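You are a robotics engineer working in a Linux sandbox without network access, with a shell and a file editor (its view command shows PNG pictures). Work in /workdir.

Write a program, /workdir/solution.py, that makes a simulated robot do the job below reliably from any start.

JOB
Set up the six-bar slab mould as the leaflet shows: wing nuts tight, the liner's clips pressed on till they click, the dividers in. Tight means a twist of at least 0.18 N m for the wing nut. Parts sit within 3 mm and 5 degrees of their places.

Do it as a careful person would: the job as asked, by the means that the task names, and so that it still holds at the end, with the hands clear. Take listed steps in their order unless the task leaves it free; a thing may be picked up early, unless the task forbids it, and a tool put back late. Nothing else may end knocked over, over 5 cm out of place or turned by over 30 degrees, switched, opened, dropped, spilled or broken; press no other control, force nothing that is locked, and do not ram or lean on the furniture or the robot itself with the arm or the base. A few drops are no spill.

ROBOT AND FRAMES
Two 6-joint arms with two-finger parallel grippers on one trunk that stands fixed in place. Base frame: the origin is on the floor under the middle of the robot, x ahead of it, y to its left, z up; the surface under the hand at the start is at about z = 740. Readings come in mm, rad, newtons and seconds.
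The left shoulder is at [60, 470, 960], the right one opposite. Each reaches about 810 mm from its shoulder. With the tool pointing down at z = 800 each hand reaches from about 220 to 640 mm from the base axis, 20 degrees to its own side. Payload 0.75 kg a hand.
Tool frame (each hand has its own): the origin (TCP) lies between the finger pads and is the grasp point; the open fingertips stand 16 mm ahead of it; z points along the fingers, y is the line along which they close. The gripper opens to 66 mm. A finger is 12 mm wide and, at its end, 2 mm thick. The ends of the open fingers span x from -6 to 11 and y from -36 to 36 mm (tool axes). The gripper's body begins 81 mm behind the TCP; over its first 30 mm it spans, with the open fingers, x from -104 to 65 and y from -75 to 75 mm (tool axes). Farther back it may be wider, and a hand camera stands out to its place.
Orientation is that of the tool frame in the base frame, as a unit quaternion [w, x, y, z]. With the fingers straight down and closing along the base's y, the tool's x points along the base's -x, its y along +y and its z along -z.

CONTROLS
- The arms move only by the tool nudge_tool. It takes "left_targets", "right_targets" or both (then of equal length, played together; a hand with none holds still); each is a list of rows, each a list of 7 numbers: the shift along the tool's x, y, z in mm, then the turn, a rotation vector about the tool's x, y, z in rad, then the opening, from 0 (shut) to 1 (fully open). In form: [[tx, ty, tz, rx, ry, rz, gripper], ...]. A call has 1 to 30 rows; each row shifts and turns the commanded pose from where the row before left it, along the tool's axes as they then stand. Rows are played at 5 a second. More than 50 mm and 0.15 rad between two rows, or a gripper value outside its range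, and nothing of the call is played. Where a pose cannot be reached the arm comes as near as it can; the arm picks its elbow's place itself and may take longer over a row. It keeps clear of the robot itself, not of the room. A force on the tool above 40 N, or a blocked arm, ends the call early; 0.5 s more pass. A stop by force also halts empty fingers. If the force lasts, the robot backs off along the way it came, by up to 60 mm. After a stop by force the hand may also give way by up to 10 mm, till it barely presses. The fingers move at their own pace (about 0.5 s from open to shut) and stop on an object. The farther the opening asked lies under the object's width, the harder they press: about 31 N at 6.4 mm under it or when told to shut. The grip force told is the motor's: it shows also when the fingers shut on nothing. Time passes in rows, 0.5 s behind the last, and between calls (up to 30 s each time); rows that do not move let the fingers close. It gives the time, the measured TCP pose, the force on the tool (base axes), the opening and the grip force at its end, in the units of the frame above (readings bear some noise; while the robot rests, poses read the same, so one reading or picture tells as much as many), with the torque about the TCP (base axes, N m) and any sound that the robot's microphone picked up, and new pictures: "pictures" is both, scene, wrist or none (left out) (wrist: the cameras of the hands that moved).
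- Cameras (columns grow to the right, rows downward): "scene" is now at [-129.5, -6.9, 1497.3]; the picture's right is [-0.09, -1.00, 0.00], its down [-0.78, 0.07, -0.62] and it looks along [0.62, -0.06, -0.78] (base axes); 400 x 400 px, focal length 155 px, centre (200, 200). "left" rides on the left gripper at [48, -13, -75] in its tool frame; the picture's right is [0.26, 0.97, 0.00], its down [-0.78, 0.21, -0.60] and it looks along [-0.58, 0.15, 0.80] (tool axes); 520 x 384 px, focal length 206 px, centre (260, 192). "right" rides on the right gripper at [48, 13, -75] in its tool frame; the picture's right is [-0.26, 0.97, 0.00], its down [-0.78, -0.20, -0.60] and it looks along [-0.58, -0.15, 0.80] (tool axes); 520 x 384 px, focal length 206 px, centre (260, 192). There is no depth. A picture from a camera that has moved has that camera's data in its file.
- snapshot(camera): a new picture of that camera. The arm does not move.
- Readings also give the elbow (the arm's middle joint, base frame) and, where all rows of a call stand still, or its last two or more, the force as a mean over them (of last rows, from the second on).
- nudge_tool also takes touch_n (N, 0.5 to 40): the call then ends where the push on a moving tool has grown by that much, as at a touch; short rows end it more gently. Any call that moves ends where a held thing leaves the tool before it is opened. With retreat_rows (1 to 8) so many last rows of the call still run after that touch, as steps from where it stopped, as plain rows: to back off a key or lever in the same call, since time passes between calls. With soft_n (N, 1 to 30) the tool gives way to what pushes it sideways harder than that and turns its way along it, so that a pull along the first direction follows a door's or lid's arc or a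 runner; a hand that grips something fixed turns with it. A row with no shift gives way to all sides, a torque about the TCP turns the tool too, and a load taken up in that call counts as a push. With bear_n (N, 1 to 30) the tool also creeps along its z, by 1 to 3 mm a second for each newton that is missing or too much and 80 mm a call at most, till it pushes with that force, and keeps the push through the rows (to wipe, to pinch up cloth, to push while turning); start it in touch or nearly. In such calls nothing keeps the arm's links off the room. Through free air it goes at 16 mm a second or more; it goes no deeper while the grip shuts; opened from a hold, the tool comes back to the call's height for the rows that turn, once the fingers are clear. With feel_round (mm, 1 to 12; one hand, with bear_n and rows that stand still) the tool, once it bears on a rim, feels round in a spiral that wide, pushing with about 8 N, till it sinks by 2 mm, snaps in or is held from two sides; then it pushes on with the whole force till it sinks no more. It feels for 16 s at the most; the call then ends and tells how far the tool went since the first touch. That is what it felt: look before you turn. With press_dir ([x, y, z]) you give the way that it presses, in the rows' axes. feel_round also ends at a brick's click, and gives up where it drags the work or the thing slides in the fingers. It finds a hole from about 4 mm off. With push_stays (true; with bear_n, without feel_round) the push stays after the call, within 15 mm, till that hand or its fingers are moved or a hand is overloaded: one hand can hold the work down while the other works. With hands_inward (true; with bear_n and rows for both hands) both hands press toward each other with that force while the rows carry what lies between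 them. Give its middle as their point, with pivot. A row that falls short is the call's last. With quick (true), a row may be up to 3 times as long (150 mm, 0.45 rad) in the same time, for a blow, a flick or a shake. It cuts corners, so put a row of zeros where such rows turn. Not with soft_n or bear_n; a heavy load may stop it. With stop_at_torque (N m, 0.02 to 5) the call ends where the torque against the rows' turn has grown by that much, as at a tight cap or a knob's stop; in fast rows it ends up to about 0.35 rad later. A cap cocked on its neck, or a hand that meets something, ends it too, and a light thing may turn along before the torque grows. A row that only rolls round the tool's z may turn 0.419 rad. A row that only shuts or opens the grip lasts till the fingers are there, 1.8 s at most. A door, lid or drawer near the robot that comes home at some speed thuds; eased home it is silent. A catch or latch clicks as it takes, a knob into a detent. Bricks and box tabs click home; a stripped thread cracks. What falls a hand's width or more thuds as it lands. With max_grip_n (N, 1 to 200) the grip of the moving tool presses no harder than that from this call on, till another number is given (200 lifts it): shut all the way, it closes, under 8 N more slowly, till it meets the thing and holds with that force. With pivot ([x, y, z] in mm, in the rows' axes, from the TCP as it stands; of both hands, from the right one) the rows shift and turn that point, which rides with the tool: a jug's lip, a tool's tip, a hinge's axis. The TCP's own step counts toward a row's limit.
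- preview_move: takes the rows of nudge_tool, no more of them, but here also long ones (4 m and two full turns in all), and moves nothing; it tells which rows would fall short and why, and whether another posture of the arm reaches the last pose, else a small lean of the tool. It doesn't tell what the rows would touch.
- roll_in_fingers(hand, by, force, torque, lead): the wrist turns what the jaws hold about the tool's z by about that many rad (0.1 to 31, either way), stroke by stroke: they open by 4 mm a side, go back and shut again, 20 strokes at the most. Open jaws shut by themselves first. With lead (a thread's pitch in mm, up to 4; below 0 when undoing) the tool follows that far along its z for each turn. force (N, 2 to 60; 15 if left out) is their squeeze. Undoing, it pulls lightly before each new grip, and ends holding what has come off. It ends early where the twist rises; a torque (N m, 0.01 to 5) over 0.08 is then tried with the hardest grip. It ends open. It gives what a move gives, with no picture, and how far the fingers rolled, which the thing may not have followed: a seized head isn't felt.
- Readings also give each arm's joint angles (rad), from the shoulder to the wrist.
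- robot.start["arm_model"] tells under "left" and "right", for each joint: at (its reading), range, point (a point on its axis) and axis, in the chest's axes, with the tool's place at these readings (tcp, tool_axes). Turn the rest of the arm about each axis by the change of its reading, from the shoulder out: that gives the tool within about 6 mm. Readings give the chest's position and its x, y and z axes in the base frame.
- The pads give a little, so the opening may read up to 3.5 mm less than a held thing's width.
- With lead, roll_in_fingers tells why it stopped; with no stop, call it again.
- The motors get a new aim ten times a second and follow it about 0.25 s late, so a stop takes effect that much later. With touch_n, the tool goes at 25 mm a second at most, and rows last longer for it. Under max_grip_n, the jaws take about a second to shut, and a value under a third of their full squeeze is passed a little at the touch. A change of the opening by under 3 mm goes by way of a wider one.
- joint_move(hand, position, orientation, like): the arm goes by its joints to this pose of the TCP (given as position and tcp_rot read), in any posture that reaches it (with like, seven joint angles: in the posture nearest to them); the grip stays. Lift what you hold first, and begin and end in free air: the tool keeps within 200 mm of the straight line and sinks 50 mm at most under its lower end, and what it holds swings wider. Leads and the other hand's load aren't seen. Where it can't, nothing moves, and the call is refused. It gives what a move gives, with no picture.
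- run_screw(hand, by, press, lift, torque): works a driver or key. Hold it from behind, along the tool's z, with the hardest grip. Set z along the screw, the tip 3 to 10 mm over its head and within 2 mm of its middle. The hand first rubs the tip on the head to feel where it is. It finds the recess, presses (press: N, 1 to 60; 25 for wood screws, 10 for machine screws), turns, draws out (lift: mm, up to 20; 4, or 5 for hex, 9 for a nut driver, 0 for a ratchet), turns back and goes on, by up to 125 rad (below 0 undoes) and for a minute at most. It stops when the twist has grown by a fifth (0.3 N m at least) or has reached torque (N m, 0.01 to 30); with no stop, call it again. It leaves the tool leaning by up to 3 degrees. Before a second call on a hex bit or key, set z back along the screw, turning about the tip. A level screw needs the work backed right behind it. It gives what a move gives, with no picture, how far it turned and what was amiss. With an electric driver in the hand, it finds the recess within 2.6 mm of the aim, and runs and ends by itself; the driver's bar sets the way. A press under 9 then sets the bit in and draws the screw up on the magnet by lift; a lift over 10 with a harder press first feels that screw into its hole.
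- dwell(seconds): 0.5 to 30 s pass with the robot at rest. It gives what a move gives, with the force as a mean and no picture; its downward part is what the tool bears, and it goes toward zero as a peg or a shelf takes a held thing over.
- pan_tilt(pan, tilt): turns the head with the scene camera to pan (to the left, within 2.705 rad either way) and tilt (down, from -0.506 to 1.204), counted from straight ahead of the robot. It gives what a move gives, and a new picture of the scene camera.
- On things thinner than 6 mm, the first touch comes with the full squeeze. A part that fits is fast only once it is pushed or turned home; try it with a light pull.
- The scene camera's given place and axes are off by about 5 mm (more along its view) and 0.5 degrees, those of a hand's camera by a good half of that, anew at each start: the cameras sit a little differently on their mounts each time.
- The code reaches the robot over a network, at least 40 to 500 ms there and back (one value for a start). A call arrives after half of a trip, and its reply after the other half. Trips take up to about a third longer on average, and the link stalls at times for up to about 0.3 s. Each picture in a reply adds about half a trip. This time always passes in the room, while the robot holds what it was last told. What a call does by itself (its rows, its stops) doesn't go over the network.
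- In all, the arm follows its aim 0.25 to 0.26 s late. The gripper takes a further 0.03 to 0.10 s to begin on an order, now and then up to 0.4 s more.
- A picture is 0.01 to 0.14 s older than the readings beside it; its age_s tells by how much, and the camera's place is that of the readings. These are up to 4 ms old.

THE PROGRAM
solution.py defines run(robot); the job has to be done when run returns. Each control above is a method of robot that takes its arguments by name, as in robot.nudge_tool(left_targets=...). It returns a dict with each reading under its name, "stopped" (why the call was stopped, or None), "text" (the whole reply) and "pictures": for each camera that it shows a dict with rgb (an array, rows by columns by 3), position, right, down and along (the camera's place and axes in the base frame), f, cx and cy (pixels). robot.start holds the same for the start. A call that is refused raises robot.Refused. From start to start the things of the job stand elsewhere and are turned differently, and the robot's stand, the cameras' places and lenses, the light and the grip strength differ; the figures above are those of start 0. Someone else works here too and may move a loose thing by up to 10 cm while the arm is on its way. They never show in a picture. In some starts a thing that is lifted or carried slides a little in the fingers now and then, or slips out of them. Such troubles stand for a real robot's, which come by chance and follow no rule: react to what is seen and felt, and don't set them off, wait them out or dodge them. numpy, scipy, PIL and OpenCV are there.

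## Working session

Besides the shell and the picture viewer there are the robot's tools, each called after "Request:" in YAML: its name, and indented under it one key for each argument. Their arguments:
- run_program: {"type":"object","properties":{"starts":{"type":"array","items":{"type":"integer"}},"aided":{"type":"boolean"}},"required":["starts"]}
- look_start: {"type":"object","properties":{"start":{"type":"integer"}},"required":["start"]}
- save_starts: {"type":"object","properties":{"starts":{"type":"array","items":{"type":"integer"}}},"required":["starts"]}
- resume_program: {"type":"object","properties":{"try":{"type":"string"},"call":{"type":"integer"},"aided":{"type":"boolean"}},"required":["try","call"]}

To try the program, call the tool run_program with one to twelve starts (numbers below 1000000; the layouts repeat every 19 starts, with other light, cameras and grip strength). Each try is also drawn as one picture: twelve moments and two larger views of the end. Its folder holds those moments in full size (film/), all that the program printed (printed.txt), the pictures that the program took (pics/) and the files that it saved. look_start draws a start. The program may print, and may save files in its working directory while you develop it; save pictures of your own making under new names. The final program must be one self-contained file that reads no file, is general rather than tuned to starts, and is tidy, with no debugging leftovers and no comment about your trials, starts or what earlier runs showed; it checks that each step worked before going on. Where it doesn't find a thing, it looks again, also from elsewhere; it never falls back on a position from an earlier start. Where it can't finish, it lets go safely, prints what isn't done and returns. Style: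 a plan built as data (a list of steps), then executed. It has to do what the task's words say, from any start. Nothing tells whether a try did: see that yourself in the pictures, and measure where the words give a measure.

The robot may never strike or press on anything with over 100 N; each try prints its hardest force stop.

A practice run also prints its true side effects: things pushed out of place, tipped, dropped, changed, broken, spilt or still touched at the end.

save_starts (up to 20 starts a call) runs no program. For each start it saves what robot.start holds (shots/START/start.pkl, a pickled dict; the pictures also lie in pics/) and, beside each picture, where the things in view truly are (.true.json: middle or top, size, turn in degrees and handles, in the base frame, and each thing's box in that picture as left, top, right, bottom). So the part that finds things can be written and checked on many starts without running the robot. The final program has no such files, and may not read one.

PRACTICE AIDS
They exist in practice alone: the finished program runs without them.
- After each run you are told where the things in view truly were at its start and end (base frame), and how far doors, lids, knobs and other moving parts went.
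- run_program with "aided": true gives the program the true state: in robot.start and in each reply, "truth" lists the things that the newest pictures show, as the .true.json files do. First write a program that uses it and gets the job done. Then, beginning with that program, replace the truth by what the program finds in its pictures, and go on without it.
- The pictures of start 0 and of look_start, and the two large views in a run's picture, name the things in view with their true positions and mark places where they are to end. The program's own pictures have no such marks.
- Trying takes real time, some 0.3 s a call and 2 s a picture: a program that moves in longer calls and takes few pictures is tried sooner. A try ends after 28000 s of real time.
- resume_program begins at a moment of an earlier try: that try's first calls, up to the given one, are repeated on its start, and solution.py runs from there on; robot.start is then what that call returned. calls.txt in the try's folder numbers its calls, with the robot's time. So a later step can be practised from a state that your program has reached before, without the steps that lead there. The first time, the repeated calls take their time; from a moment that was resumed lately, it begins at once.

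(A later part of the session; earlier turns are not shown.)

```bash
cd /workdir; cat src/h_plan.py src/j_job.py
```

```text
# ---------------------------------------------------------------- choosing grasps

@dataclass(eq=False)
class Grasp:
    pose: np.ndarray  # of the tool, in the part's axes
    width: float
    cost: float
    firm: bool = True  # whether it is good for seating the part, not just for carrying it
    push: float = 0.0  # how hard the fingers bear on the table as they shut

    @property
    def opening(self):
        return min(self.width + 14, FULL_OPENING)


def pinches(tip, yaw, width, leans, cost=0.0):
    """Grasps from above, the fingers reaching down to `tip`; the jaws close along y turned by yaw, and lean about it."""
    return [Grasp(shift(*tip) @ turn(2, yaw + flip) @ shift(z=5 * abs(np.sin(lean * DEGREE)))
                  @ turn(1, np.pi + lean * DEGREE) @ shift(z=-16), width, cost + (lean / 40) ** 2)
            for lean in leans for flip in (0, np.pi)]


def plate_grasps(places, height, width, cost_per_mm):
    return [grasp for x in places for grasp in pinches((x, 0, height), 0, width, range(-60, 61, 15), abs(x) * cost_per_mm)]


def across_grasps(places, height, thickness, reach, firm=True):
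    """Grasps over the whole height of a plate, from either face, with the fingertips `reach` past its middle."""
    return [Grasp(shift(x, -reach * s, height / 2) @ turn(0, s * np.pi / 2) @ turn(1, slant * DEGREE) @ turn(2, flip)
                  @ shift(z=-16), height, 2 + abs(x) / 15 + (slant / 30) ** 2 + 12 / thickness, firm)
            for x, s, slant, flip in product(places, BOTH, (-30, -15, 0, 15, 30), (0, np.pi))]


def round_grasps(centre, axes, width, cost):
    """Grasps for carrying only, from all round the line along which the jaws close: the y of `axes`."""
    return [Grasp(shift(*centre) @ axes @ turn(2, flip) @ turn(1, angle * DEGREE) @ shift(z=past - 16), width, cost + 6 / past, False)
            for angle, flip, past in product(range(0, 360, 10), (0, np.pi), (2.5, 4.5, 7))]


def scoops(pose):
    """Grasps from wing tip to wing tip of a nut that lies on its side, with the fingers' lower corners on the table."""
    x, y, _ = apply(pose, (0, 0, 12))
    corner = inverse(pose) @ shift(x, y, ground(x, y) + 0.5)
    return [Grasp(corner @ turn(2, heading(pose) + s * np.pi / 2) @ turn(1, np.pi + lean * DEGREE) @ shift(x=edge, z=-16),
                  34, 1 + (lean / 40) ** 2, False, 2.5)
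            for s, size in product(BOTH, range(20, 56, 4)) for lean, edge in ((size, 5), (-size, -6))]


def list_grasps(kind):
    if kind is LONG_WALL:
        return plate_grasps((-60, -30, 0, 30, 60), 40, 18, 1 / 15) + across_grasps((-30, -15, 0, 15, 30), 62, 18, 5)
    if kind is END_WALL:
        return plate_grasps((-55, -30, -15, 0, 15, 30, 55), 42, 12, 1 / 30) + across_grasps((-35, 0, 35), 62, 12, 4, False)
    if kind is LONG_DIVIDER:
        return plate_grasps((-55, -12, 0, 12, 55), 38, 3, 1 / 50) + across_grasps((-55, 0, 55), 56, 3, 1, False)
    if kind is SHORT_DIVIDER:
        return plate_grasps((-35, -20, 20, 35), 38, 3, 1 / 50) + across_grasps((-30, 30), 56, 3, 1, False)
    if kind is LINER:
        leans = range(-45, 46, 15)
        sides = [pinches((x, s * 62, 43), 0, 4, leans, abs(x) / 20) for x in (-25, 0, 25) for s in BOTH]
        ends = [pinches((s * 92, y, 43), np.pi / 2, 4, leans, 4) for y in (-16, 16) for s in BOTH]
        return sum(sides + ends, [])
    if kind is CLIP:
        return (pinches((0, 0, 20.5), np.pi / 2, 32, (-60, -56, -52, -46, -38, -30, -15, 0, 15, 30))
                + pinches((0, 0, 20), 0, 28, (-45, -30, -15, 0, 15, 30), 0.5)
                + round_grasps((0, 0, 21), turn(2, np.pi / 2), 32, 2) + round_grasps((0, 0, 21), np.eye(4), 28, 2))
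    wings = [Grasp(grasp.pose, grasp.width, grasp.cost, False)
             for s in BOTH for grasp in pinches((s * 13, 0, 9.5), 0, 2.6, range(-45, 46, 15), 2)]
    edges = [grasp for s in BOTH for grasp in round_grasps((s * 11, 0, 10), turn(0, np.pi / 2), 16.5, 4)]
    return (pinches((0, 0, 1.5), 0, 12.6, (-40, -30, -20, -10, 0, 10, 20, 30)) + wings + edges
            + round_grasps((0, 0, 12.5), turn(2, np.pi / 2), 35, 3))


@lru_cache(maxsize=None)
def grasps_of(kind):
    """The grasps of a kind of part in which only the fingers touch it."""
    def touches(grasp):
        body = np.vstack([solid.skin(12) for solid in hand_shape(0, 0).solids[6:]])
        return depth_outside(kind.shape, apply(grasp.pose, body)).min() < 4
    return [grasp for grasp in list_grasps(kind) if not touches(grasp)]


@dataclass
class Seat:
    """Where a part is to go: it comes down from `entry` above a goal, and may be let go up to `early` above it.
    The hand must be able to turn it there by `twist` either way."""
    goals: list
    entry: float
    early: float
    twist: float = 0.0


@dataclass
class Move:
    """An arm with a grasp on a part that is at a pose; the part may be let go `early` mm above it."""
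    arm: Arm
    grasp: Grasp
    pose: np.ndarray
    cost: float
    early: float = 0.0

    @property
    def tool(self):
        return self.pose @ self.grasp.pose


BACK_OFF = shift(z=-45)


def come_to_rest(pose):
    """What becomes of a part that is let go on the board."""
    return settled(pose, 0.0) if pose[2, 2] > 0.75 else pose


def cheapest(moves, count=1):
    return sorted(moves, key=lambda move: move.cost)[:count]


class Planner:
    """Finds how a part gets to its seat: directly, by setting it down for a new grasp, or from hand to hand."""

    def __init__(self, world, part, shunned=()):
        self.world, self.part, self.shunned = world, part, shunned
        self.terrain, self.grasps = Terrain(world, [part]), grasps_of(part.kind)
        if part.kind is NUT and part.pose[2, 2] < 0.5 and not part.holder:
            self.grasps = self.grasps + scoops(part.pose)

    def reach(self, arm, tools, lift, twisted=()):
        """The cost of working at tool poses, which includes backing off from them, lifting and twisting."""
        joints, cost = arm.solve(tools)
        for near in (tools @ BACK_OFF, shift(z=lift) @ tools, *twisted):
            there, more = arm.solve(near, joints)
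            cost = cost + 0.3 * more + np.where(np.abs(there - joints).max(-1) < 0.8, 0, np.inf)
        return cost

    def crowding(self, arm, tool, opening):
        """The cost of having little room round the hand: infinite where there is none."""
        tools = np.array([tool @ shift(z=-back) for back in (0, 15, 45)])
        for margin, cost in ((2, 0.0), (1, 4.0)):
            if self.terrain.hand_clearance(arm, tools, opening, margin).min() > 0:
                return cost
        return np.inf

    def candidates(self, arm, grasps, poses, lift, twist=0.0):
        """Moves that are within reach, the cheapest first; obstacles are not yet regarded."""
        holds, places = np.array([grasp.pose for grasp in grasps]), np.array(poses)[:, None]
        cost = self.reach(arm, places @ holds, lift, [places @ turn(2, s * twist) @ holds for s in BOTH if twist])
        cost += [grasp.cost + 3 * self.shunned.count(grasp) for grasp in grasps]
        order = np.argsort(cost, axis=None)[:np.isfinite(cost).sum()]
        return [Move(arm, grasps[j], poses[i], cost[i, j]) for i, j in zip(*np.unravel_index(order, cost.shape))]

    def picks(self):
        moves = [move for arm in self.world.arms for move in self.candidates(arm, self.grasps, [self.part.pose], 40)]
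        for move in moves:
            move.cost += self.crowding(move.arm, move.tool, move.grasp.opening)
        return [move for move in moves if np.isfinite(move.cost)]

    def placings(self, seat, arms, grasps):
        """For each arm, grasp and goal the best move that seats the part."""
        found, grasps = {}, [grasp for grasp in grasps if grasp.firm]
        for arm, early in product(arms if grasps else (), np.linspace(0, seat.early, int(seat.early / 5) + 1)):
            for goal_number, goal in enumerate(seat.goals):
                for move in self.candidates(arm, grasps, [shift(z=early) @ goal], seat.entry + 8 - early, seat.twist):
                    key, cost = (arm.name, goal_number, move.grasp), move.cost + early / 25
                    least = found[key].cost if key in found else np.inf
                    if cost < least - 0.5:
                        cost += self.crowding(arm, move.tool, min(move.grasp.width + 8, FULL_OPENING))
                        if cost < least:
                            found[key] = Move(arm, move.grasp, goal, cost, early)
        return list(found.values())

    def free_spots(self, rests=None):
        """Poses on the board in which the part would be free: in the given rests, else upright or about to tip so."""
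        kind = self.part.kind
        xs, ys = (np.arange(kind.shape.low[i] - 3, kind.shape.high[i] + 5, 4) for i in (0, 1))
        foot = np.column_stack(grid(xs, ys, [10.5]))
        poses = np.array([shift(x, y) @ turn(2, yaw * DEGREE) for x, y, yaw in zip(*grid(
            (-128, -100, -20, 60), np.arange(-210, 400, 35), np.arange(0, 360, 30)))])
        points = apply(poses, foot)
        poses = poses[(self.terrain.clearance(points, 2) > 0) & (points[..., 0].min(1) > -152)]
        if rests is None:
            angles = (0, -14, 14, -26, 26) if kind.small and self.part.pose[2, 2] < 0.5 else (0,)
            rests = [kind.resting(turn(0, angle * DEGREE)) for angle in angles]
        return (poses[:, None] @ np.array(rests)).reshape(-1, 4, 4)

    def by_table(self, takes, placings, rests=None):
        """The best (cost, take, setting down, placing) with a new grasp on the board in between."""
        spots, best, legs = self.free_spots(rests), [], []
        for ends, poses in ((takes, spots), (placings, np.array([come_to_rest(spot) for spot in spots]).reshape(-1, 4, 4))):
            costs = np.array([self.reach(end.arm, poses @ end.grasp.pose, 40) + end.cost for end in ends])
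            for end, cost in zip(ends, costs):
                lowest = apply(poses @ end.grasp.pose, end.arm.shape(end.grasp.opening).points)[..., 2].min(1)
                cost += np.where(lowest > 0, 20 * (1 - poses[:, 2, 2]), np.inf)
            legs.append((ends, poses, costs))
        for spot in np.argsort(sum(costs.min(0) for _, _, costs in legs))[:60]:
            chosen = [next(((costs[i, spot], ends[i]) for i in np.argsort(costs[:, spot])[:12] if np.isfinite(costs[i, spot])
                            and self.crowding(ends[i].arm, poses[spot] @ ends[i].grasp.pose, ends[i].grasp.opening) < 9), None)
                      for ends, poses, costs in legs]
            if all(chosen):
                (first, take), (second, placing) = chosen
                best.append((first + second + 4, take, Move(take.arm, take.grasp, spots[spot], 0), placing))
                if len(best) > 5:
                    break
        return min(best, key=lambda way: way[0], default=None)

    def aside(self, takes):
        """The best way to move a nut that lies on its side to where a hand has room to set it upright."""
        rest = NUT.resting(frame(self.part.pose[:3, :3]))
        grasps = sorted(scoops(rest), key=lambda grasp: grasp.pose[2, 2])[:6]
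        return self.by_table(takes, [Move(arm, grasp, rest, 10 + 30 * (1 + grasp.pose[2, 2]))
                                     for arm, grasp in product(self.world.arms, grasps)], [rest])

    def parking(self):
        """The best move that sets the held part down on a free spot."""
        arm, spots = self.part.holder, self.free_spots()
        moves = self.candidates(arm, [Grasp(inverse(self.part.place), arm.opening, 0)], spots, 40) if len(spots) else []
        return next((move for move in moves[:200] if self.crowding(arm, move.tool, move.grasp.opening) < 9), None)

    def press(self, spot):
        """The best move that puts the tips of shut fingers on a spot, their breadth across its x if possible."""
        pokes = [grasp for yaw in range(0, 180, 30) for grasp in pinches(
            (0, 0, 0), yaw * DEGREE, 0, range(-60, 61, 10), abs(yaw - 90) / 45)]
        moves = cheapest([move for arm in self.world.arms for move in self.candidates(arm, pokes, [spot], 40)], 100)
        return next((move for move in moves if self.crowding(move.arm, shift(z=5) @ move.tool, 0) < 9), None)

    def by_air(self, takes, placings):
        """The best (cost, take, passing on, placing) with the other hand taking over in the air."""
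        middle = np.mean([arm.base[:3, 3] for arm in self.world.arms], 0)
        poses = np.array([shift(middle[0] + x, middle[1] + y, 150) @ turn(2, yaw * DEGREE) @ turn(0, tilt * DEGREE)
                          for x, y, yaw, tilt in zip(*grid((300, 380), (-100, 0, 100), range(0, 360, 30), (-50, -30, 0, 30, 50)))])
        poses = np.concatenate([poses @ twin for twin in self.part.kind.twins if twin[2, 2] * self.part.pose[2, 2] > -0.5])
        costs = [np.array([self.reach(end.arm, poses @ end.grasp.pose, 10) + end.cost for end in ends])
                 for ends in (takes, placings)]
        total = costs[0][:, None] + costs[1] + 3 * (1 - np.abs(poses[:, 2, 2]))
        total[np.equal.outer([end.arm.side for end in takes], [end.arm.side for end in placings])] = np.inf
        best = total.min(2)
        for i, j in zip(*np.unravel_index(np.argsort(best, axis=None)[:min(1500, np.isfinite(best).sum())], best.shape)):
            if self.side_by_side(takes[i].grasp, placings[j].grasp):
                for k in np.argsort(total[i, j])[:3]:
                    if np.isfinite(total[i, j, k]) and self.arms_clear(poses[k], takes[i], placings[j]):
                        return total[i, j, k] + 6, takes[i], Move(placings[j].arm, placings[j].grasp, poses[k], 0), placings[j]
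        return None

    def relays(self, placings):
        """Holds of the other arm from which the part can be passed on for one of the best placings."""
        return [Move(self.world.other(move.arm), grasp, move.pose, move.cost + grasp.cost + 8)
                for move in cheapest(placings, 2) for grasp in cheapest(self.grasps, 50) if self.side_by_side(grasp, move.grasp)]

    def arms_clear(self, pose, *moves):
        """Whether both arms can hold the part at this pose."""
        clouds = [move.arm.cloud(move.arm.solve(pose @ move.grasp.pose)[0]) for move in moves]
        return min(self.terrain.clearance(cloud, 2) for cloud in clouds) > 5 and all(
            cKDTree(a).query(b[-len(FOREARM_SKIN):])[0].min() > 50 for a, b in (clouds, clouds[::-1]))

    @staticmethod
    def side_by_side(first, second):
        """Whether two hands can hold a part with these grasps at once."""
        between = inverse(first.pose) @ second.pose
        if norm(between[:3, 3]) < 25:
            return False
        points = hand_shape(round(second.opening), 0).skin(10)
        points = np.vstack([apply(between @ shift(z=-back), points) for back in (0, 40)])
        return np.isinf(hand_tree(round(first.opening)).query(points, distance_upper_bound=12)[0]).all()

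    def way(self, seat):
        """(cost, take, stop on the way or None, placing); `take` is the present grasp if the part is in a hand."""
        part, placings = self.part, self.placings(seat, self.world.arms, self.grasps)
        if part.holder:
            takes = [Move(part.holder, Grasp(inverse(part.place), part.holder.opening, 0, part.holder.grasp.firm), part.pose, 0)]
            direct = [(takes[0], move) for move in self.placings(seat, [part.holder], [takes[0].grasp])]
        else:
            takes = self.picks()
            direct = [(take, move) for take, move in product(takes, placings) if take.arm is move.arm and take.grasp is move.grasp]
        ways = [(take.cost + move.cost, take, None, move) for take, move in direct]
        if takes and placings and min((way[0] for way in ways), default=np.inf) > cheapest(placings)[0].cost + 7:
            takes, placings = cheapest(takes, 80), cheapest(placings, 40)
            if part.kind in (END_WALL, LINER, NUT, CLIP):
                ways.append(self.by_table(takes, placings))
            if part.kind is NUT and part.pose[2, 2] < 0.5 and not any(ways):
                ways.append(self.aside(takes))
            if part.kind not in (NUT, CLIP):
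                ways.append(self.by_air(takes, placings))
                if not any(ways):
                    ways.append(self.by_air(takes, self.relays(placings)))
        return min(filter(None, ways), key=lambda way: way[0], default=None)


@lru_cache(maxsize=None)
def hand_tree(opening):
    return cKDTree(hand_shape(opening, 0).skin(5))


# ---------------------------------------------------------------- the job

@dataclass(eq=False)
class Step:
    """Something to do. For a part it tells the place on the base: x, y, z and turn; see Seat for `entry` and `early`."""
    name: str
    action: callable
    kind: Kind = None
    place: tuple = None
    entry: float = 0.0
    early: float = 0.0
    guide: Kind = None  # the seated part that it goes into, if that has play on the base


FAR, NEAR, LEFT, RIGHT = 1, -1, 1, -1
CORNERS = {'near left': (NEAR, LEFT), 'near right': (NEAR, RIGHT), 'far left': (FAR, LEFT), 'far right': (FAR, RIGHT)}
CLIP_X, CLIP_Y, DIVIDER_FOOT = 71.5, 62.0, BASE_TOP + LINER_FLOOR
ATTEMPTS = 7

PLAN = [
    Step('find the parts', Fitter.find_parts),
    Step('put on the far long wall', Fitter.insert, LONG_WALL, (FAR * STUD_X, 0, BASE_TOP, 90), 70, 55),
    Step('put on the near long wall', Fitter.insert, LONG_WALL, (NEAR * STUD_X, 0, BASE_TOP, -90), 70, 55),
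    Step('put in the right end wall', Fitter.insert, END_WALL, (0, RIGHT * GROOVE_Y, BASE_TOP, 0), 62, 30),
    Step('put in the left end wall', Fitter.insert, END_WALL, (0, LEFT * GROOVE_Y, BASE_TOP, 0), 62, 30),
    *[Step('%s the %s wing nut' % (verb, corner), action, NUT, (x * STUD_X, y * STUD_Y, WALL_TOP, None), 8, 7)
      for corner, (x, y) in CORNERS.items() for verb, action in (('start', Fitter.start_nut), ('tighten', Fitter.tighten))],
    Step('put in the liner', Fitter.insert, LINER, (0, 0, BASE_TOP, 90), 62, 35),
    *[Step('press on the %s clip' % corner, Fitter.snap_on, CLIP, (x * CLIP_X, y * CLIP_Y, WALL_TOP - 18, 90), 18)
      for corner, (x, y) in reversed(CORNERS.items())],
    Step('put in the long divider', Fitter.insert, LONG_DIVIDER, (0, 0, DIVIDER_FOOT, 90), 58, 20, LINER),
    Step('put in the left short divider', Fitter.insert, SHORT_DIVIDER, (0, LEFT * 30, DIVIDER_FOOT, 0), 58, 20, LONG_DIVIDER),
    Step('put in the right short divider', Fitter.insert, SHORT_DIVIDER, (0, RIGHT * 30, DIVIDER_FOOT, 0), 58, 20, LONG_DIVIDER),
    Step('check the mould', Fitter.review),
]


def run(robot):
    fitter = Fitter(robot, World(robot.start, find_board(robot.start['pictures']['scene'])))
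    results, attempts = {}, Counter()

    def undone():
        return [step for step in PLAN if step not in results or results[step] and not results[step].seated]

    while undone() and attempts[undone()[0]] < ATTEMPTS:
        step = undone()[0]
        attempts[step] += 1
        try:
            results[step] = step.action(fitter, step)
        except (Trouble, robot.Refused) as trouble:
            print('%s: %s' % (step.name, trouble))
            fitter.recover(anew=attempts[step] % 2 == 0)
    fitter.stand_back()
    print('Not done: %s.' % ', '.join(step.name for step in undone()) if undone() else 'The mould is set up.')
```

```bash
cd /workdir; cat src/i_skills.py
```

```text
# ---------------------------------------------------------------- handling parts

IN_FINGERS = spread((1.5, 0.3, 1.5), (1.0, 1.5, 0.7))  # of a part just grasped, in the tool's axes
SLIPPED = spread((3.0, 0.1, 3.0), (0.3, 4.0, 0.3))
NUDGED = spread((5, 5, 1), (2, 2, 6))
SETTLING, JAMMED = spread((1, 1, 1.5), 0.7), spread((0.5, 0.5, 6), (2, 2, 0.5))
SEATED, ON_STUD = spread((0.8, 0.8, 0.1), (0.1, 0.1, 0.4)), spread((0.5, 0.5, 0.3), (0.5, 0.5, 10))
TIGHT = 0.42  # N m as read, with the wrist's friction
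START_TWIST = 20 * DEGREE
FORK_GAP, FORK_LIFT, HALF_PITCH = 20.0, 24.0, 0.5


def in_part_axes(covariance, place):
    carry = adjoint(inverse(place))
    return carry @ covariance @ carry.T


def foot_points(kind, pose):
    """The corners of the face of a part's box that is lowest in this pose, in the part's axes."""
    corners = np.array(list(product(*zip(kind.shape.low, kind.shape.high))))
    return corners[np.argsort(apply(pose, corners)[:, 2])[:4]]


class Handler(Finder):
    """Takes parts, carries them and lets them go."""

    def __init__(self, robot, world):
        super().__init__(robot, world)
        self.shunned = []  # grasps that have failed

    def glide(self, arm, tools, step=20.0, **options):
        return self.play(arm, self.straight(arm, tools, step), **options)

    def go_near(self, arm, tool, standoff, **options):
        """Travels to a standoff from which the hand can go straight to a tool pose."""
        return self.travel(arm, arm.solve(standoff, arm.solve(tool)[0])[0], **options)

    def widest(self, arm, tool, least):
        """The widest opening for which there is room: it gives the camera the best view."""
        terrain = Terrain(self.world)
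        return FULL_OPENING if terrain.clearance(apply(tool, arm.shape(FULL_OPENING).skin(5)), 2) > 0 else least

    def line_up(self, part, move):
        """Brings the open fingers before a part, and makes sure by sight that it is there."""
        arm, grasp, sightings = move.arm, move.grasp, part.sightings
        standoff = shift(z=-4 - min(part.kind.shape.radius, 24))
        if not part.holder:
            part.slack = about_middle(part.kind, part.pose, NUDGED)
        tool = part.pose @ grasp.pose
        self.go_near(arm, tool, tool @ BACK_OFF, grip=self.widest(arm, tool @ BACK_OFF, grasp.opening), look=True)
        for _ in range(4):
            if part.misses and not part.holder:
                break
            self.glide(arm, [part.pose @ grasp.pose @ standoff], grip=grasp.opening, look=True)
            miss = to_vector(inverse(part.pose @ grasp.pose) @ arm.tool())
            if abs(miss[1]) + 8 * norm(miss[3:]) < (grasp.opening - grasp.width) / 2 - 0.8 and abs(miss[0]) < 3:
                break
        if part.sightings == sightings or part.misses:
            note('not seen', part.kind.name, part.misses)
            if not part.holder:
                self.world.lose(part)
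                raise Trouble('the %s is not where it was' % part.kind.name)

    def take(self, part, move):
        """Grasps a part that stands on the table or is held by the other hand."""
        arm, grasp, giver = move.arm, move.grasp, part.holder
        self.shunned.append(grasp)
        self.line_up(part, move)
        self.glide(arm, [part.pose @ grasp.pose], step=8, push=grasp.push, rest=1)
        miss = to_vector(inverse(arm.tool()) @ part.pose @ grasp.pose)
        if abs(miss[2]) > 6:
            raise Trouble('the fingers do not get round the %s' % part.kind.name)
        self.play(arm, [None], grip=0, rest=2)
        note('took', part.kind.name, arm.name, 'w', grasp.width, arm.opening, grasp.firm, 'lean', np.degrees(np.arccos(-arm.tool()[2, 2])), miss[:3])
        if not max(grasp.width - 4, grasp.width / 2) < arm.opening < grasp.width + 2.5:
            self.let_go(arm, grasp.opening)
            part.inspected = False
            raise Trouble('the fingers missed the %s' % part.kind.name)
        place = from_vector(miss * (1, 0, 1, 0, 1, 0)) @ inverse(grasp.pose)
        self.world.put(part, arm.tool() @ place, in_part_axes(IN_FINGERS, place), arm)
        arm.grasp, part.slack = grasp, in_part_axes(2 * SLIPPED, place)
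        if giver:
            self.let_go(giver, min(giver.opening + 20, FULL_OPENING))
            self.look(arm)
        else:
            self.glide(arm, [shift(z=rise) @ arm.tool() for rise in (6, 40)], look=True)
        self.shunned.pop()
        if part.misses:
            note('held not seen', part.kind.name)

    def withdraw(self, arm):
        """Gets a hand, with what it holds, out from among things."""
        if not arm.held and Terrain(self.world).clearance(arm.cloud(arm.joints, 8), 2) < 10:
            self.let_go(arm, min(max(arm.opening, arm.grip) + 6, FULL_OPENING))
        for _ in range(5):
            if Terrain(self.world).clearance(arm.cloud(arm.joints, 8), 2) < 10:
                self.glide(arm, [shift(z=25) @ arm.tool()], step=8)

    def put_away(self, arm):
        """Sets the held part down on a free spot, to be looked for and grasped anew."""
        part = arm.held
        move = Planner(self.world, part).parking()
        if move:
            self.set_down(move)
            self.world.lose(part)

    def recover(self, anew):
        """After a trouble: frees the hands, puts away what they hold if so told, and looks for what is missing."""
        self.world.jolt()
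        for arm in 2 * self.world.arms:
            with suppress(Trouble, self.robot.Refused):
                self.withdraw(arm)
        with suppress(Trouble, self.robot.Refused):
            for arm in self.world.arms:
                if anew and arm.held and arm.held.kind not in (LONG_DIVIDER, SHORT_DIVIDER):
                    self.put_away(arm)
            while self.world.missing:
                part = self.world.missing.pop()
                self.seek(part.kind, part.middle)

    def stand_back(self):
        for arm in self.world.arms:
            with suppress(Trouble, self.robot.Refused):
                if arm.held:
                    self.put_away(arm)
                self.park(arm)

    def let_go(self, arm, opening):
        """Opens the fingers and backs away, rising as it does so if something stands behind the hand."""
        self.play(arm, [None], grip=opening, rest=1)
        tool, terrain = arm.tool(), Terrain(self.world)
        ends = [shift(z=rise) @ tool @ shift(z=-back) for back, rise in ((45, 0), (35, 12), (28, 25))]
        end = max(ends, key=lambda end: min(terrain.hand_clearance(arm, end, opening, 2), 5))
        self.glide(arm, [tool @ shift(z=-8), end])

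    def release(self, arm, covariance):
        """Takes the strain off the held part, opens the fingers and backs away."""
        part = arm.held
        self.play(arm, [arm.joints], rest=1)
        self.world.put(part, part.pose, covariance)
        self.let_go(arm, min(arm.opening + 10, FULL_OPENING))

    def set_down(self, move):
        arm, part = move.arm, move.arm.held
        tool = move.pose @ inverse(part.place)
        self.go_near(arm, tool, shift(z=35) @ tool, look=True)
        tool = move.pose @ inverse(part.place)
        self.glide(arm, [shift(z=8) @ tool, shift(z=-1.5) @ tool], step=8, rest=1)
        self.release(arm, spread((1.5, 1.5, 0.3), (0.5, 0.5, 3)))
        part.place, part.inspected = come_to_rest(part.pose), False

    def hand_over(self, part, move):
        giver = part.holder
        tool = move.pose @ inverse(part.place)
        self.go_near(giver, tool, tool, look=True)
        self.take(part, move)

    def watch(self, arm, target, later):
        """Brings the other hand's camera to see a point from the side, clear of this arm's `later` tool poses."""
        other, terrain = self.world.other(arm), Terrain(self.world)
        joints, cost, directions = self.viewpoints(other, target, (170, 220, 270, 320))
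        distances = norm(other.tool(joints)[:, :3, 3] - target)
        cost += 4 * np.abs(directions @ unit(arm.camera()[:3, 3] - target)) + 3 * directions[:, 2] + distances / 40
        body = cKDTree(arm.cloud(np.array([arm.joints] + self.straight(arm, later, 30))).reshape(-1, 3))
        hand = cKDTree(apply(arm.tool(), arm.shape().skin(12)))
        for index in np.argsort(cost)[:1200]:
            sight = target + np.outer(np.arange(30, 160, 10), directions[index])
            if terrain.clearance(sight, 0) > 0 and self.apart(sight, hand, 18):
                cloud = other.cloud(joints[index], 12, FULL_OPENING)
                if terrain.clearance(cloud, 2) > 12 and self.apart(cloud, body, 45):
                    stops = self.route(other, joints[index])
                    if stops:
                        with suppress(Trouble):
                            self.follow(other, stops, grip=FULL_OPENING, look=True)
                            return other
        return None


class Fitter(Handler):
    """Fits parts into the mould. The methods that carry out a step return its part."""

    def __init__(self, robot, world):
        super().__init__(robot, world)
        self.base = self.guide = world.add(BASE, shift(BASE_X), spread((0.7, 0.7, 0.05), (0.02, 0.02, 0.3)))
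        self.base.goal, self.base.seated = np.eye(4), True

    def mould(self):
        """The pose of the base, as the part has it that guides the present one."""
        return settled(self.guide.pose @ inverse(self.guide.goal), 0.0)

    def find_parts(self, _):
        self.explore()

    def seat_of(self, step):
        *origin, yaw = step.place
        place = self.mould() @ shift(*origin)
        if yaw is None:
            return Seat([place @ turn(2, angle * DEGREE) for angle in range(0, 360, 15)], step.entry, step.early, START_TWIST)
        return Seat([place @ turn(2, yaw * DEGREE) @ twin for twin in step.kind.twins], step.entry, step.early)

    def bring(self, step):
        """Gets a part for a step into a hand that can seat it; returns that hand's move."""
        self.guide = next((part for part in self.world.parts if part.seated and part.kind is step.guide), self.base)
        for _ in range(10):
            held = [arm.held for arm in self.world.arms if arm.held]
            parts = held or [part for part in self.world.parts if part.kind is step.kind and not part.seated]
            ways = [(Planner(self.world, part, self.shunned).way(self.seat_of(step)), part) for part in parts]
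            way, part = min(ways, key=lambda way: way[0][0] if way[0] else 1e3 + way[1].inspected, default=(None, None))
            if part and part.kind.small and not part.inspected:
                self.inspect(part)
            elif not way:
                if not held:
                    self.explore()
                raise Trouble('no %s can be brought to its place' % step.kind.name)
            else:
                _, take, stop, placing = way
                if not part.holder:
                    self.take(part, take)
                elif not stop:
                    return placing
                elif stop.arm is part.holder:
                    self.set_down(stop)
                else:
                    self.hand_over(part, stop)
        raise Trouble('the %s does not get into the right hand' % step.kind.name)

    def misfit(self, part):
        """How far each corner of a part's foot is from its place."""
        goal = self.mould() @ part.goal
        points = foot_points(part.kind, goal)
        return apply(part.pose, points) - apply(goal, points)

    def over_goal(self, arm, height):
        """The tool pose that holds the part `height` above its place."""
        return shift(z=height) @ self.mould() @ arm.held.goal @ inverse(arm.held.place)

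    def align(self, arm, height, watcher, tolerance):
        for _ in range(3):
            self.glide(arm, [self.over_goal(arm, height)], look=True)
            if watcher:
                self.look(watcher)
            misfit = self.misfit(arm.held) - height * Z
            if np.abs(misfit[:, :2]).max() < tolerance:
                break
        note('align', misfit.mean(0), np.abs(misfit).max(0), arm.held.misses)

    def stir(self, arm, height, radius):
        """Rubs the held part round on what bears it, so that it drops into its seat."""
        part, phases = arm.held, np.arange(1, 23) * 0.85
        swing = np.minimum(radius / part.kind.shape.radius, 2 * DEGREE)
        goal, tools = shift(z=height) @ self.mould() @ part.goal, []
        for size, phase in zip(np.minimum(0.4 + phases / 12, 1), phases):
            tools.append(shift(*size * radius * np.array([np.cos(phase), np.sin(phase)])) @ goal
                         @ turn(2, size * swing * np.sin(0.62 * phase)) @ inverse(part.place))
        self.glide(arm, tools + [self.over_goal(arm, height)], rest=1)

    def depth(self, arm, watcher):
        """How high the highest corner of the held part's foot is over its place, by sight."""
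        self.world.loosen(arm.held, in_part_axes(SLIPPED / 4, arm.held.place))
        for eye in filter(None, (arm, watcher)):
            self.look(eye)
        note('depth', self.misfit(arm.held)[[0, 3]], arm.held.misses)
        return self.misfit(arm.held)[:, 2].max()

    def approach(self, step, move):
        """Carries the held part over its place."""
        arm, part = move.arm, move.arm.held
        note('approach', arm.name, 'early', move.early, 'lean', np.degrees(np.arccos(-move.tool[2, 2])), 'cost', move.cost)
        part.goal = inverse(self.mould()) @ move.pose
        self.world.loosen(part, in_part_axes(SLIPPED, part.place))
        self.go_near(arm, self.over_goal(arm, move.early), self.over_goal(arm, step.entry + 20), look=True)

    def second_eye(self, step, move):
        """Has the other hand watch the held part go in, if there is room for it."""
        lowest = self.over_goal(move.arm, move.early)
        target = apply(move.pose, foot_points(step.kind, move.pose)).mean(0) + step.entry * Z
        return self.watch(move.arm, target, [lowest, lowest @ BACK_OFF])

    def enter(self, step, move):
        """Lowers the held part into the mouth of its seat."""
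        arm, watcher = move.arm, None
        self.approach(step, move)
        for attempt in range(5):
            if attempt == (0 if step.kind is LONG_WALL else 1):
                watcher = self.second_eye(step, move)
                note('watcher', bool(watcher))
            self.align(arm, step.entry + 4, watcher, 1.2)
            self.glide(arm, [self.over_goal(arm, step.entry - 6)], step=3, rest=1)
            if self.depth(arm, watcher) < step.entry - 3:
                return
            self.stir(arm, step.entry - 6, 2.0)
            if self.depth(arm, watcher) < step.entry - 3:
                return
        raise Trouble('the %s does not go in' % step.kind.name)

    def height_of(self, part, arm):
        """How far a part that was left in its seat stands proud of it, as a hand sees it; infinite if it is not there."""
        self.world.put(part, self.mould() @ part.goal, about_middle(part.kind, self.mould() @ part.goal, SETTLING))
        part.slack = about_middle(part.kind, part.pose, JAMMED)
        sightings = part.sightings
        self.look(arm)
        if part.sightings == sightings:
            self.circle(part.middle, (200, 250), 35, 2)
        note('left at', self.misfit(part)[[0, 3]], part.misses, truth_of(ROBOT, part.kind, part.middle))
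        part.slack = None
        return np.inf if part.sightings == sightings else self.misfit(part)[:, 2].max()

    def press_down(self, step, part, force):
        """Presses on the higher end of a part with the tips of shut fingers; returns the arm."""
        shape, goal = part.kind.shape, self.mould() @ shift(*step.place[:3]) @ turn(2, step.place[3] * DEGREE)
        slope = part.pose[2, 0] * (part.pose[:3, 0] @ goal[:3, 0])
        spot = goal @ shift(np.clip(20 * slope, -0.5, 0.5) * shape.high[0], 0, LINER_FLOOR if part.kind is LINER else shape.high[2])
        move = Planner(self.world, part).press(spot)
        if move is None:
            raise Trouble('no hand can press on the %s' % part.kind.name)
        arm, proud = move.arm, max(self.misfit(part)[:, 2].max(), 0)
        self.go_near(arm, move.tool, shift(z=proud + 25 + 55 * (part.kind is LINER)) @ move.tool, grip=0, look=True)
        self.glide(arm, [shift(z=proud + 3) @ move.tool, move.tool], step=5)
        self.play(arm, [arm.solve(move.tool, arm.joints)[0]] * 3, push=np.linspace(0, force, 4)[1:], rest=2)
        self.glide(arm, [shift(z=12) @ move.tool, shift(z=40 + 40 * (part.kind is LINER)) @ move.tool])
        self.play(arm, [None], grip=FULL_OPENING)
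        return arm

    def leave(self, step, arm, clicked=lambda: True):
        """Lets the held part go in its seat, and sees to it that it is all the way down."""
        part = arm.held
        self.release(arm, SETTLING)
        part.place = self.mould() @ part.goal
        for force in (12, 22, 32, None):
            proud = self.height_of(part, arm)
            if proud < 2.2 and (clicked() or not force):
                self.world.put(part, self.mould() @ part.goal, about_middle(part.kind, part.pose, SEATED))
                part.seated = True
                self.world.jolt()
                return part
            if np.isinf(proud):
                self.world.lose(part)
                raise Trouble('the %s is not in its place' % part.kind.name)
            if force:
                arm = self.press_down(step, part, force)
        raise Trouble('the %s does not go all the way down' % part.kind.name)

    def insert(self, step):
        move = self.bring(step)
        self.enter(step, move)
        self.glide(move.arm, [self.over_goal(move.arm, move.early - 1)], step=8, rest=1)
        note('down', self.misfit(move.arm.held)[[0, 3]])
        return self.leave(step, move.arm)

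    def snap_on(self, step):
        """Presses a clip down, harder each time, till it clicks."""
        move = self.bring(step)
        arm, clicks = move.arm, self.clicks
        self.enter(step, move)
        for force in (0, 8, 16, 24):
            self.glide(arm, [self.over_goal(arm, 0)], step=4, push=force, rest=2)
            note('press', force, self.misfit(arm.held)[[0, 3]], self.clicks - clicks, np.array(ROBOT.last[arm.name + '_force']), truth_of(ROBOT, CLIP, arm.held.middle))
            if self.clicks > clicks:
                break
        return self.leave(step, arm, lambda: self.clicks > clicks)

    def start_nut(self, step):
        """Turns a nut on the tip of its stud, till a light pull shows that the thread has caught."""
        move = self.bring(step)
        arm, nut, watcher = move.arm, move.arm.held, None
        self.approach(step, move)
        first, last = (nut.goal @ turn(2, s * START_TWIST) for s in BOTH)
        for attempt in range(5):
            if attempt == 1:
                watcher = self.second_eye(step, move)
            nut.goal = first
            self.align(arm, step.entry + 3, watcher, 0.9)
            self.glide(arm, [self.over_goal(arm, step.entry - 1)], step=2, rest=1)
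            nut.goal = last
            self.glide(arm, [self.over_goal(arm, step.entry - 1)], push=6, rest=1)
            pressed = nut.middle[2]
            self.glide(arm, [self.over_goal(arm, step.entry + 6)], step=2, rest=1)
            note('pull', nut.middle[2] - pressed, pressed)
            if nut.middle[2] - pressed < 4:
                self.glide(arm, [self.over_goal(arm, step.entry - 1)], step=4)
                self.release(arm, ON_STUD)
                nut.place, nut.seated = shift(z=step.entry - 2) @ self.mould() @ nut.goal, True
                return nut
            self.world.loosen(nut, in_part_axes(SLIPPED, nut.place))
        raise Trouble('the thread of the wing nut does not catch')

    def fork(self, arm, seat, lean, height, back=0.0):
        """The posture with the open fingers to both sides of the hub of a nut that is `height` above its seat."""
        away = seat - arm.base[:3, 3]
        tips, wings = max(height + 2, 2 + 13.7 * np.sin(lean)), height + 11
        tool = (frame(None, seat + wings * Z) @ turn(2, np.arctan2(away[1], away[0])) @ turn(1, np.pi - lean)
                @ shift(z=(wings - tips) / np.cos(lean) - 16 - back))
        return arm.solve(tool)

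    def see_nut(self, nut, views):
        """Finds by sight how a nut sits on its stud; returns its pose."""
        for _ in range(2):
            seat, others = self.mould() @ nut.goal, self.world.things([nut])
            fits = [fit_shape(views, NUT.shape, shift(z=height) @ seat @ turn(2, yaw * DEGREE), spread((1, 1, 2), (1, 1, 12)), others)
                    for yaw in range(0, 180, 30) for height in (1, 5)]
            fit = max(filter(None, fits), key=lambda fit: fit.share, default=None)
            note('nut', fit and fit.share * 100, fit and fit.count, fit and fit.pose[:3, 3] - seat[:3, 3], fit and heading(fit.pose) / DEGREE, truth_of(ROBOT, NUT, nut.middle))
            if fit and fit.share > 0.6:
                return fit.pose
            views = self.circle(nut.middle, (130, 170), 35, 2)
        self.world.lose(nut)
        raise Trouble('the wing nut does not show on its stud')

    def wring(self, arm):
        """Rolls the wrist on in small steps; tells whether the twist has become that of a tight nut."""
        joints = arm.joints
        for step in range(1, 9):
            self.play(arm, [joints - np.eye(6)[5] * arm.side * 0.1 * step], rest=2)
            note('wring', arm.twist * 100, arm.joints[5] / DEGREE)
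            if abs(arm.twist) > TIGHT:
                return True
        return False

    def run_down(self, arm, nut, lean):
        """Turns a nut by half turns, with the fingers as a fork round its hub, till the twist rises."""
        def rolled(joints, rolls):
            return [np.r_[joints[:5] + bias, arm.side * roll * DEGREE] for roll in rolls]
        seat, bias, back = apply(self.mould(), nut.goal[:3, 3]), np.zeros(5), []
        high = self.fork(arm, seat, lean, 6, FORK_LIFT)[0]
        begin = min(range(-60, 120, 3), key=lambda roll: abs(np.sin(heading(arm.tool(rolled(high, [roll])[0])) - heading(nut.pose))))
        self.travel(arm, rolled(high, [begin])[0], grip=FORK_GAP)
        for _ in range(int((nut.pose[2, 3] - seat[2]) / HALF_PITCH) + 6):
            height = nut.pose[2, 3] - seat[2]
            low, middle, high = (self.fork(arm, seat, lean, height, lift)[0] for lift in (0, FORK_LIFT / 2, FORK_LIFT))
            self.play(arm, back + rolled(middle, [begin]) + rolled(low, [begin]), rest=1)
            short = arm.tool()[:3, 3] - arm.tool(low)[:3, 3]
            if short[2] > 7:
                raise Trouble('the fingers do not get round the wing nut')
            bias = np.clip(bias + 0.5 * (low - arm.joints)[:5], -0.015, 0.015)
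            stopped = self.roll(arm, arm.side * -113 * DEGREE, 0.41 if height > 1.2 else 0.2, 0.3)
            note('stroke', float(height), arm.twist * 100, stopped, arm.joints[5] / DEGREE, short, arm.tool()[:3, 3] - arm.tool(low)[:3, 3])
            if stopped or abs(arm.twist) > 0.25:
                return
            back, begin = rolled(low, (-90, -68)) + rolled(middle, [-68]) + rolled(high, np.linspace(-68, 112, 9)), 112
            nut.place = shift(z=-min(height, HALF_PITCH)) @ nut.place
        raise Trouble('the wing nut does not come down')

    def tighten(self, step):
        self.guide, seat = self.base, apply(self.base.pose, step.place[:3])
        nut = min((part for part in self.world.parts if part.kind is NUT and part.seated), key=lambda part: norm(part.middle - seat))
        arm, lean = min(product(self.world.arms, np.arange(0, 40, 2) * DEGREE),
                        key=lambda choice: self.fork(choice[0], seat, choice[1], 3)[1] + (choice[1] / (14 * DEGREE)) ** 2)
        above, level = self.fork(arm, seat, lean, 6, FORK_LIFT + 10)[0], nut.pose[2, 3]
        note('fork', arm.name, lean / DEGREE)
        view = self.travel(arm, np.r_[above[:5], 0], grip=FULL_OPENING, look=True)
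        self.world.put(nut, settled(self.see_nut(nut, [view]), level), ON_STUD)
        self.run_down(arm, nut, lean)
        tight = self.wring(arm)
        self.let_go(arm, FORK_GAP + 10)
        self.world.jolt()
        pose = self.see_nut(nut, self.circle(nut.middle, (130, 170), 60, 1))
        self.world.put(nut, settled(pose, np.clip(pose[2, 3], seat[2], seat[2] + 6)), ON_STUD)
        if not tight or pose[2, 3] > seat[2] + 3:
            raise Trouble('the wing nut is not tight yet')
        return nut

    def review(self, _):
        """Looks at the finished mould."""
        self.guide = self.base
        self.circle(self.base.middle, (260, 300), 25, 2)
        for part in self.world.parts:
            if part.seated:
                note('review', part.kind.name, np.abs(self.misfit(part)).max(0), part.misses, truth_of(ROBOT, part.kind, part.middle))
```

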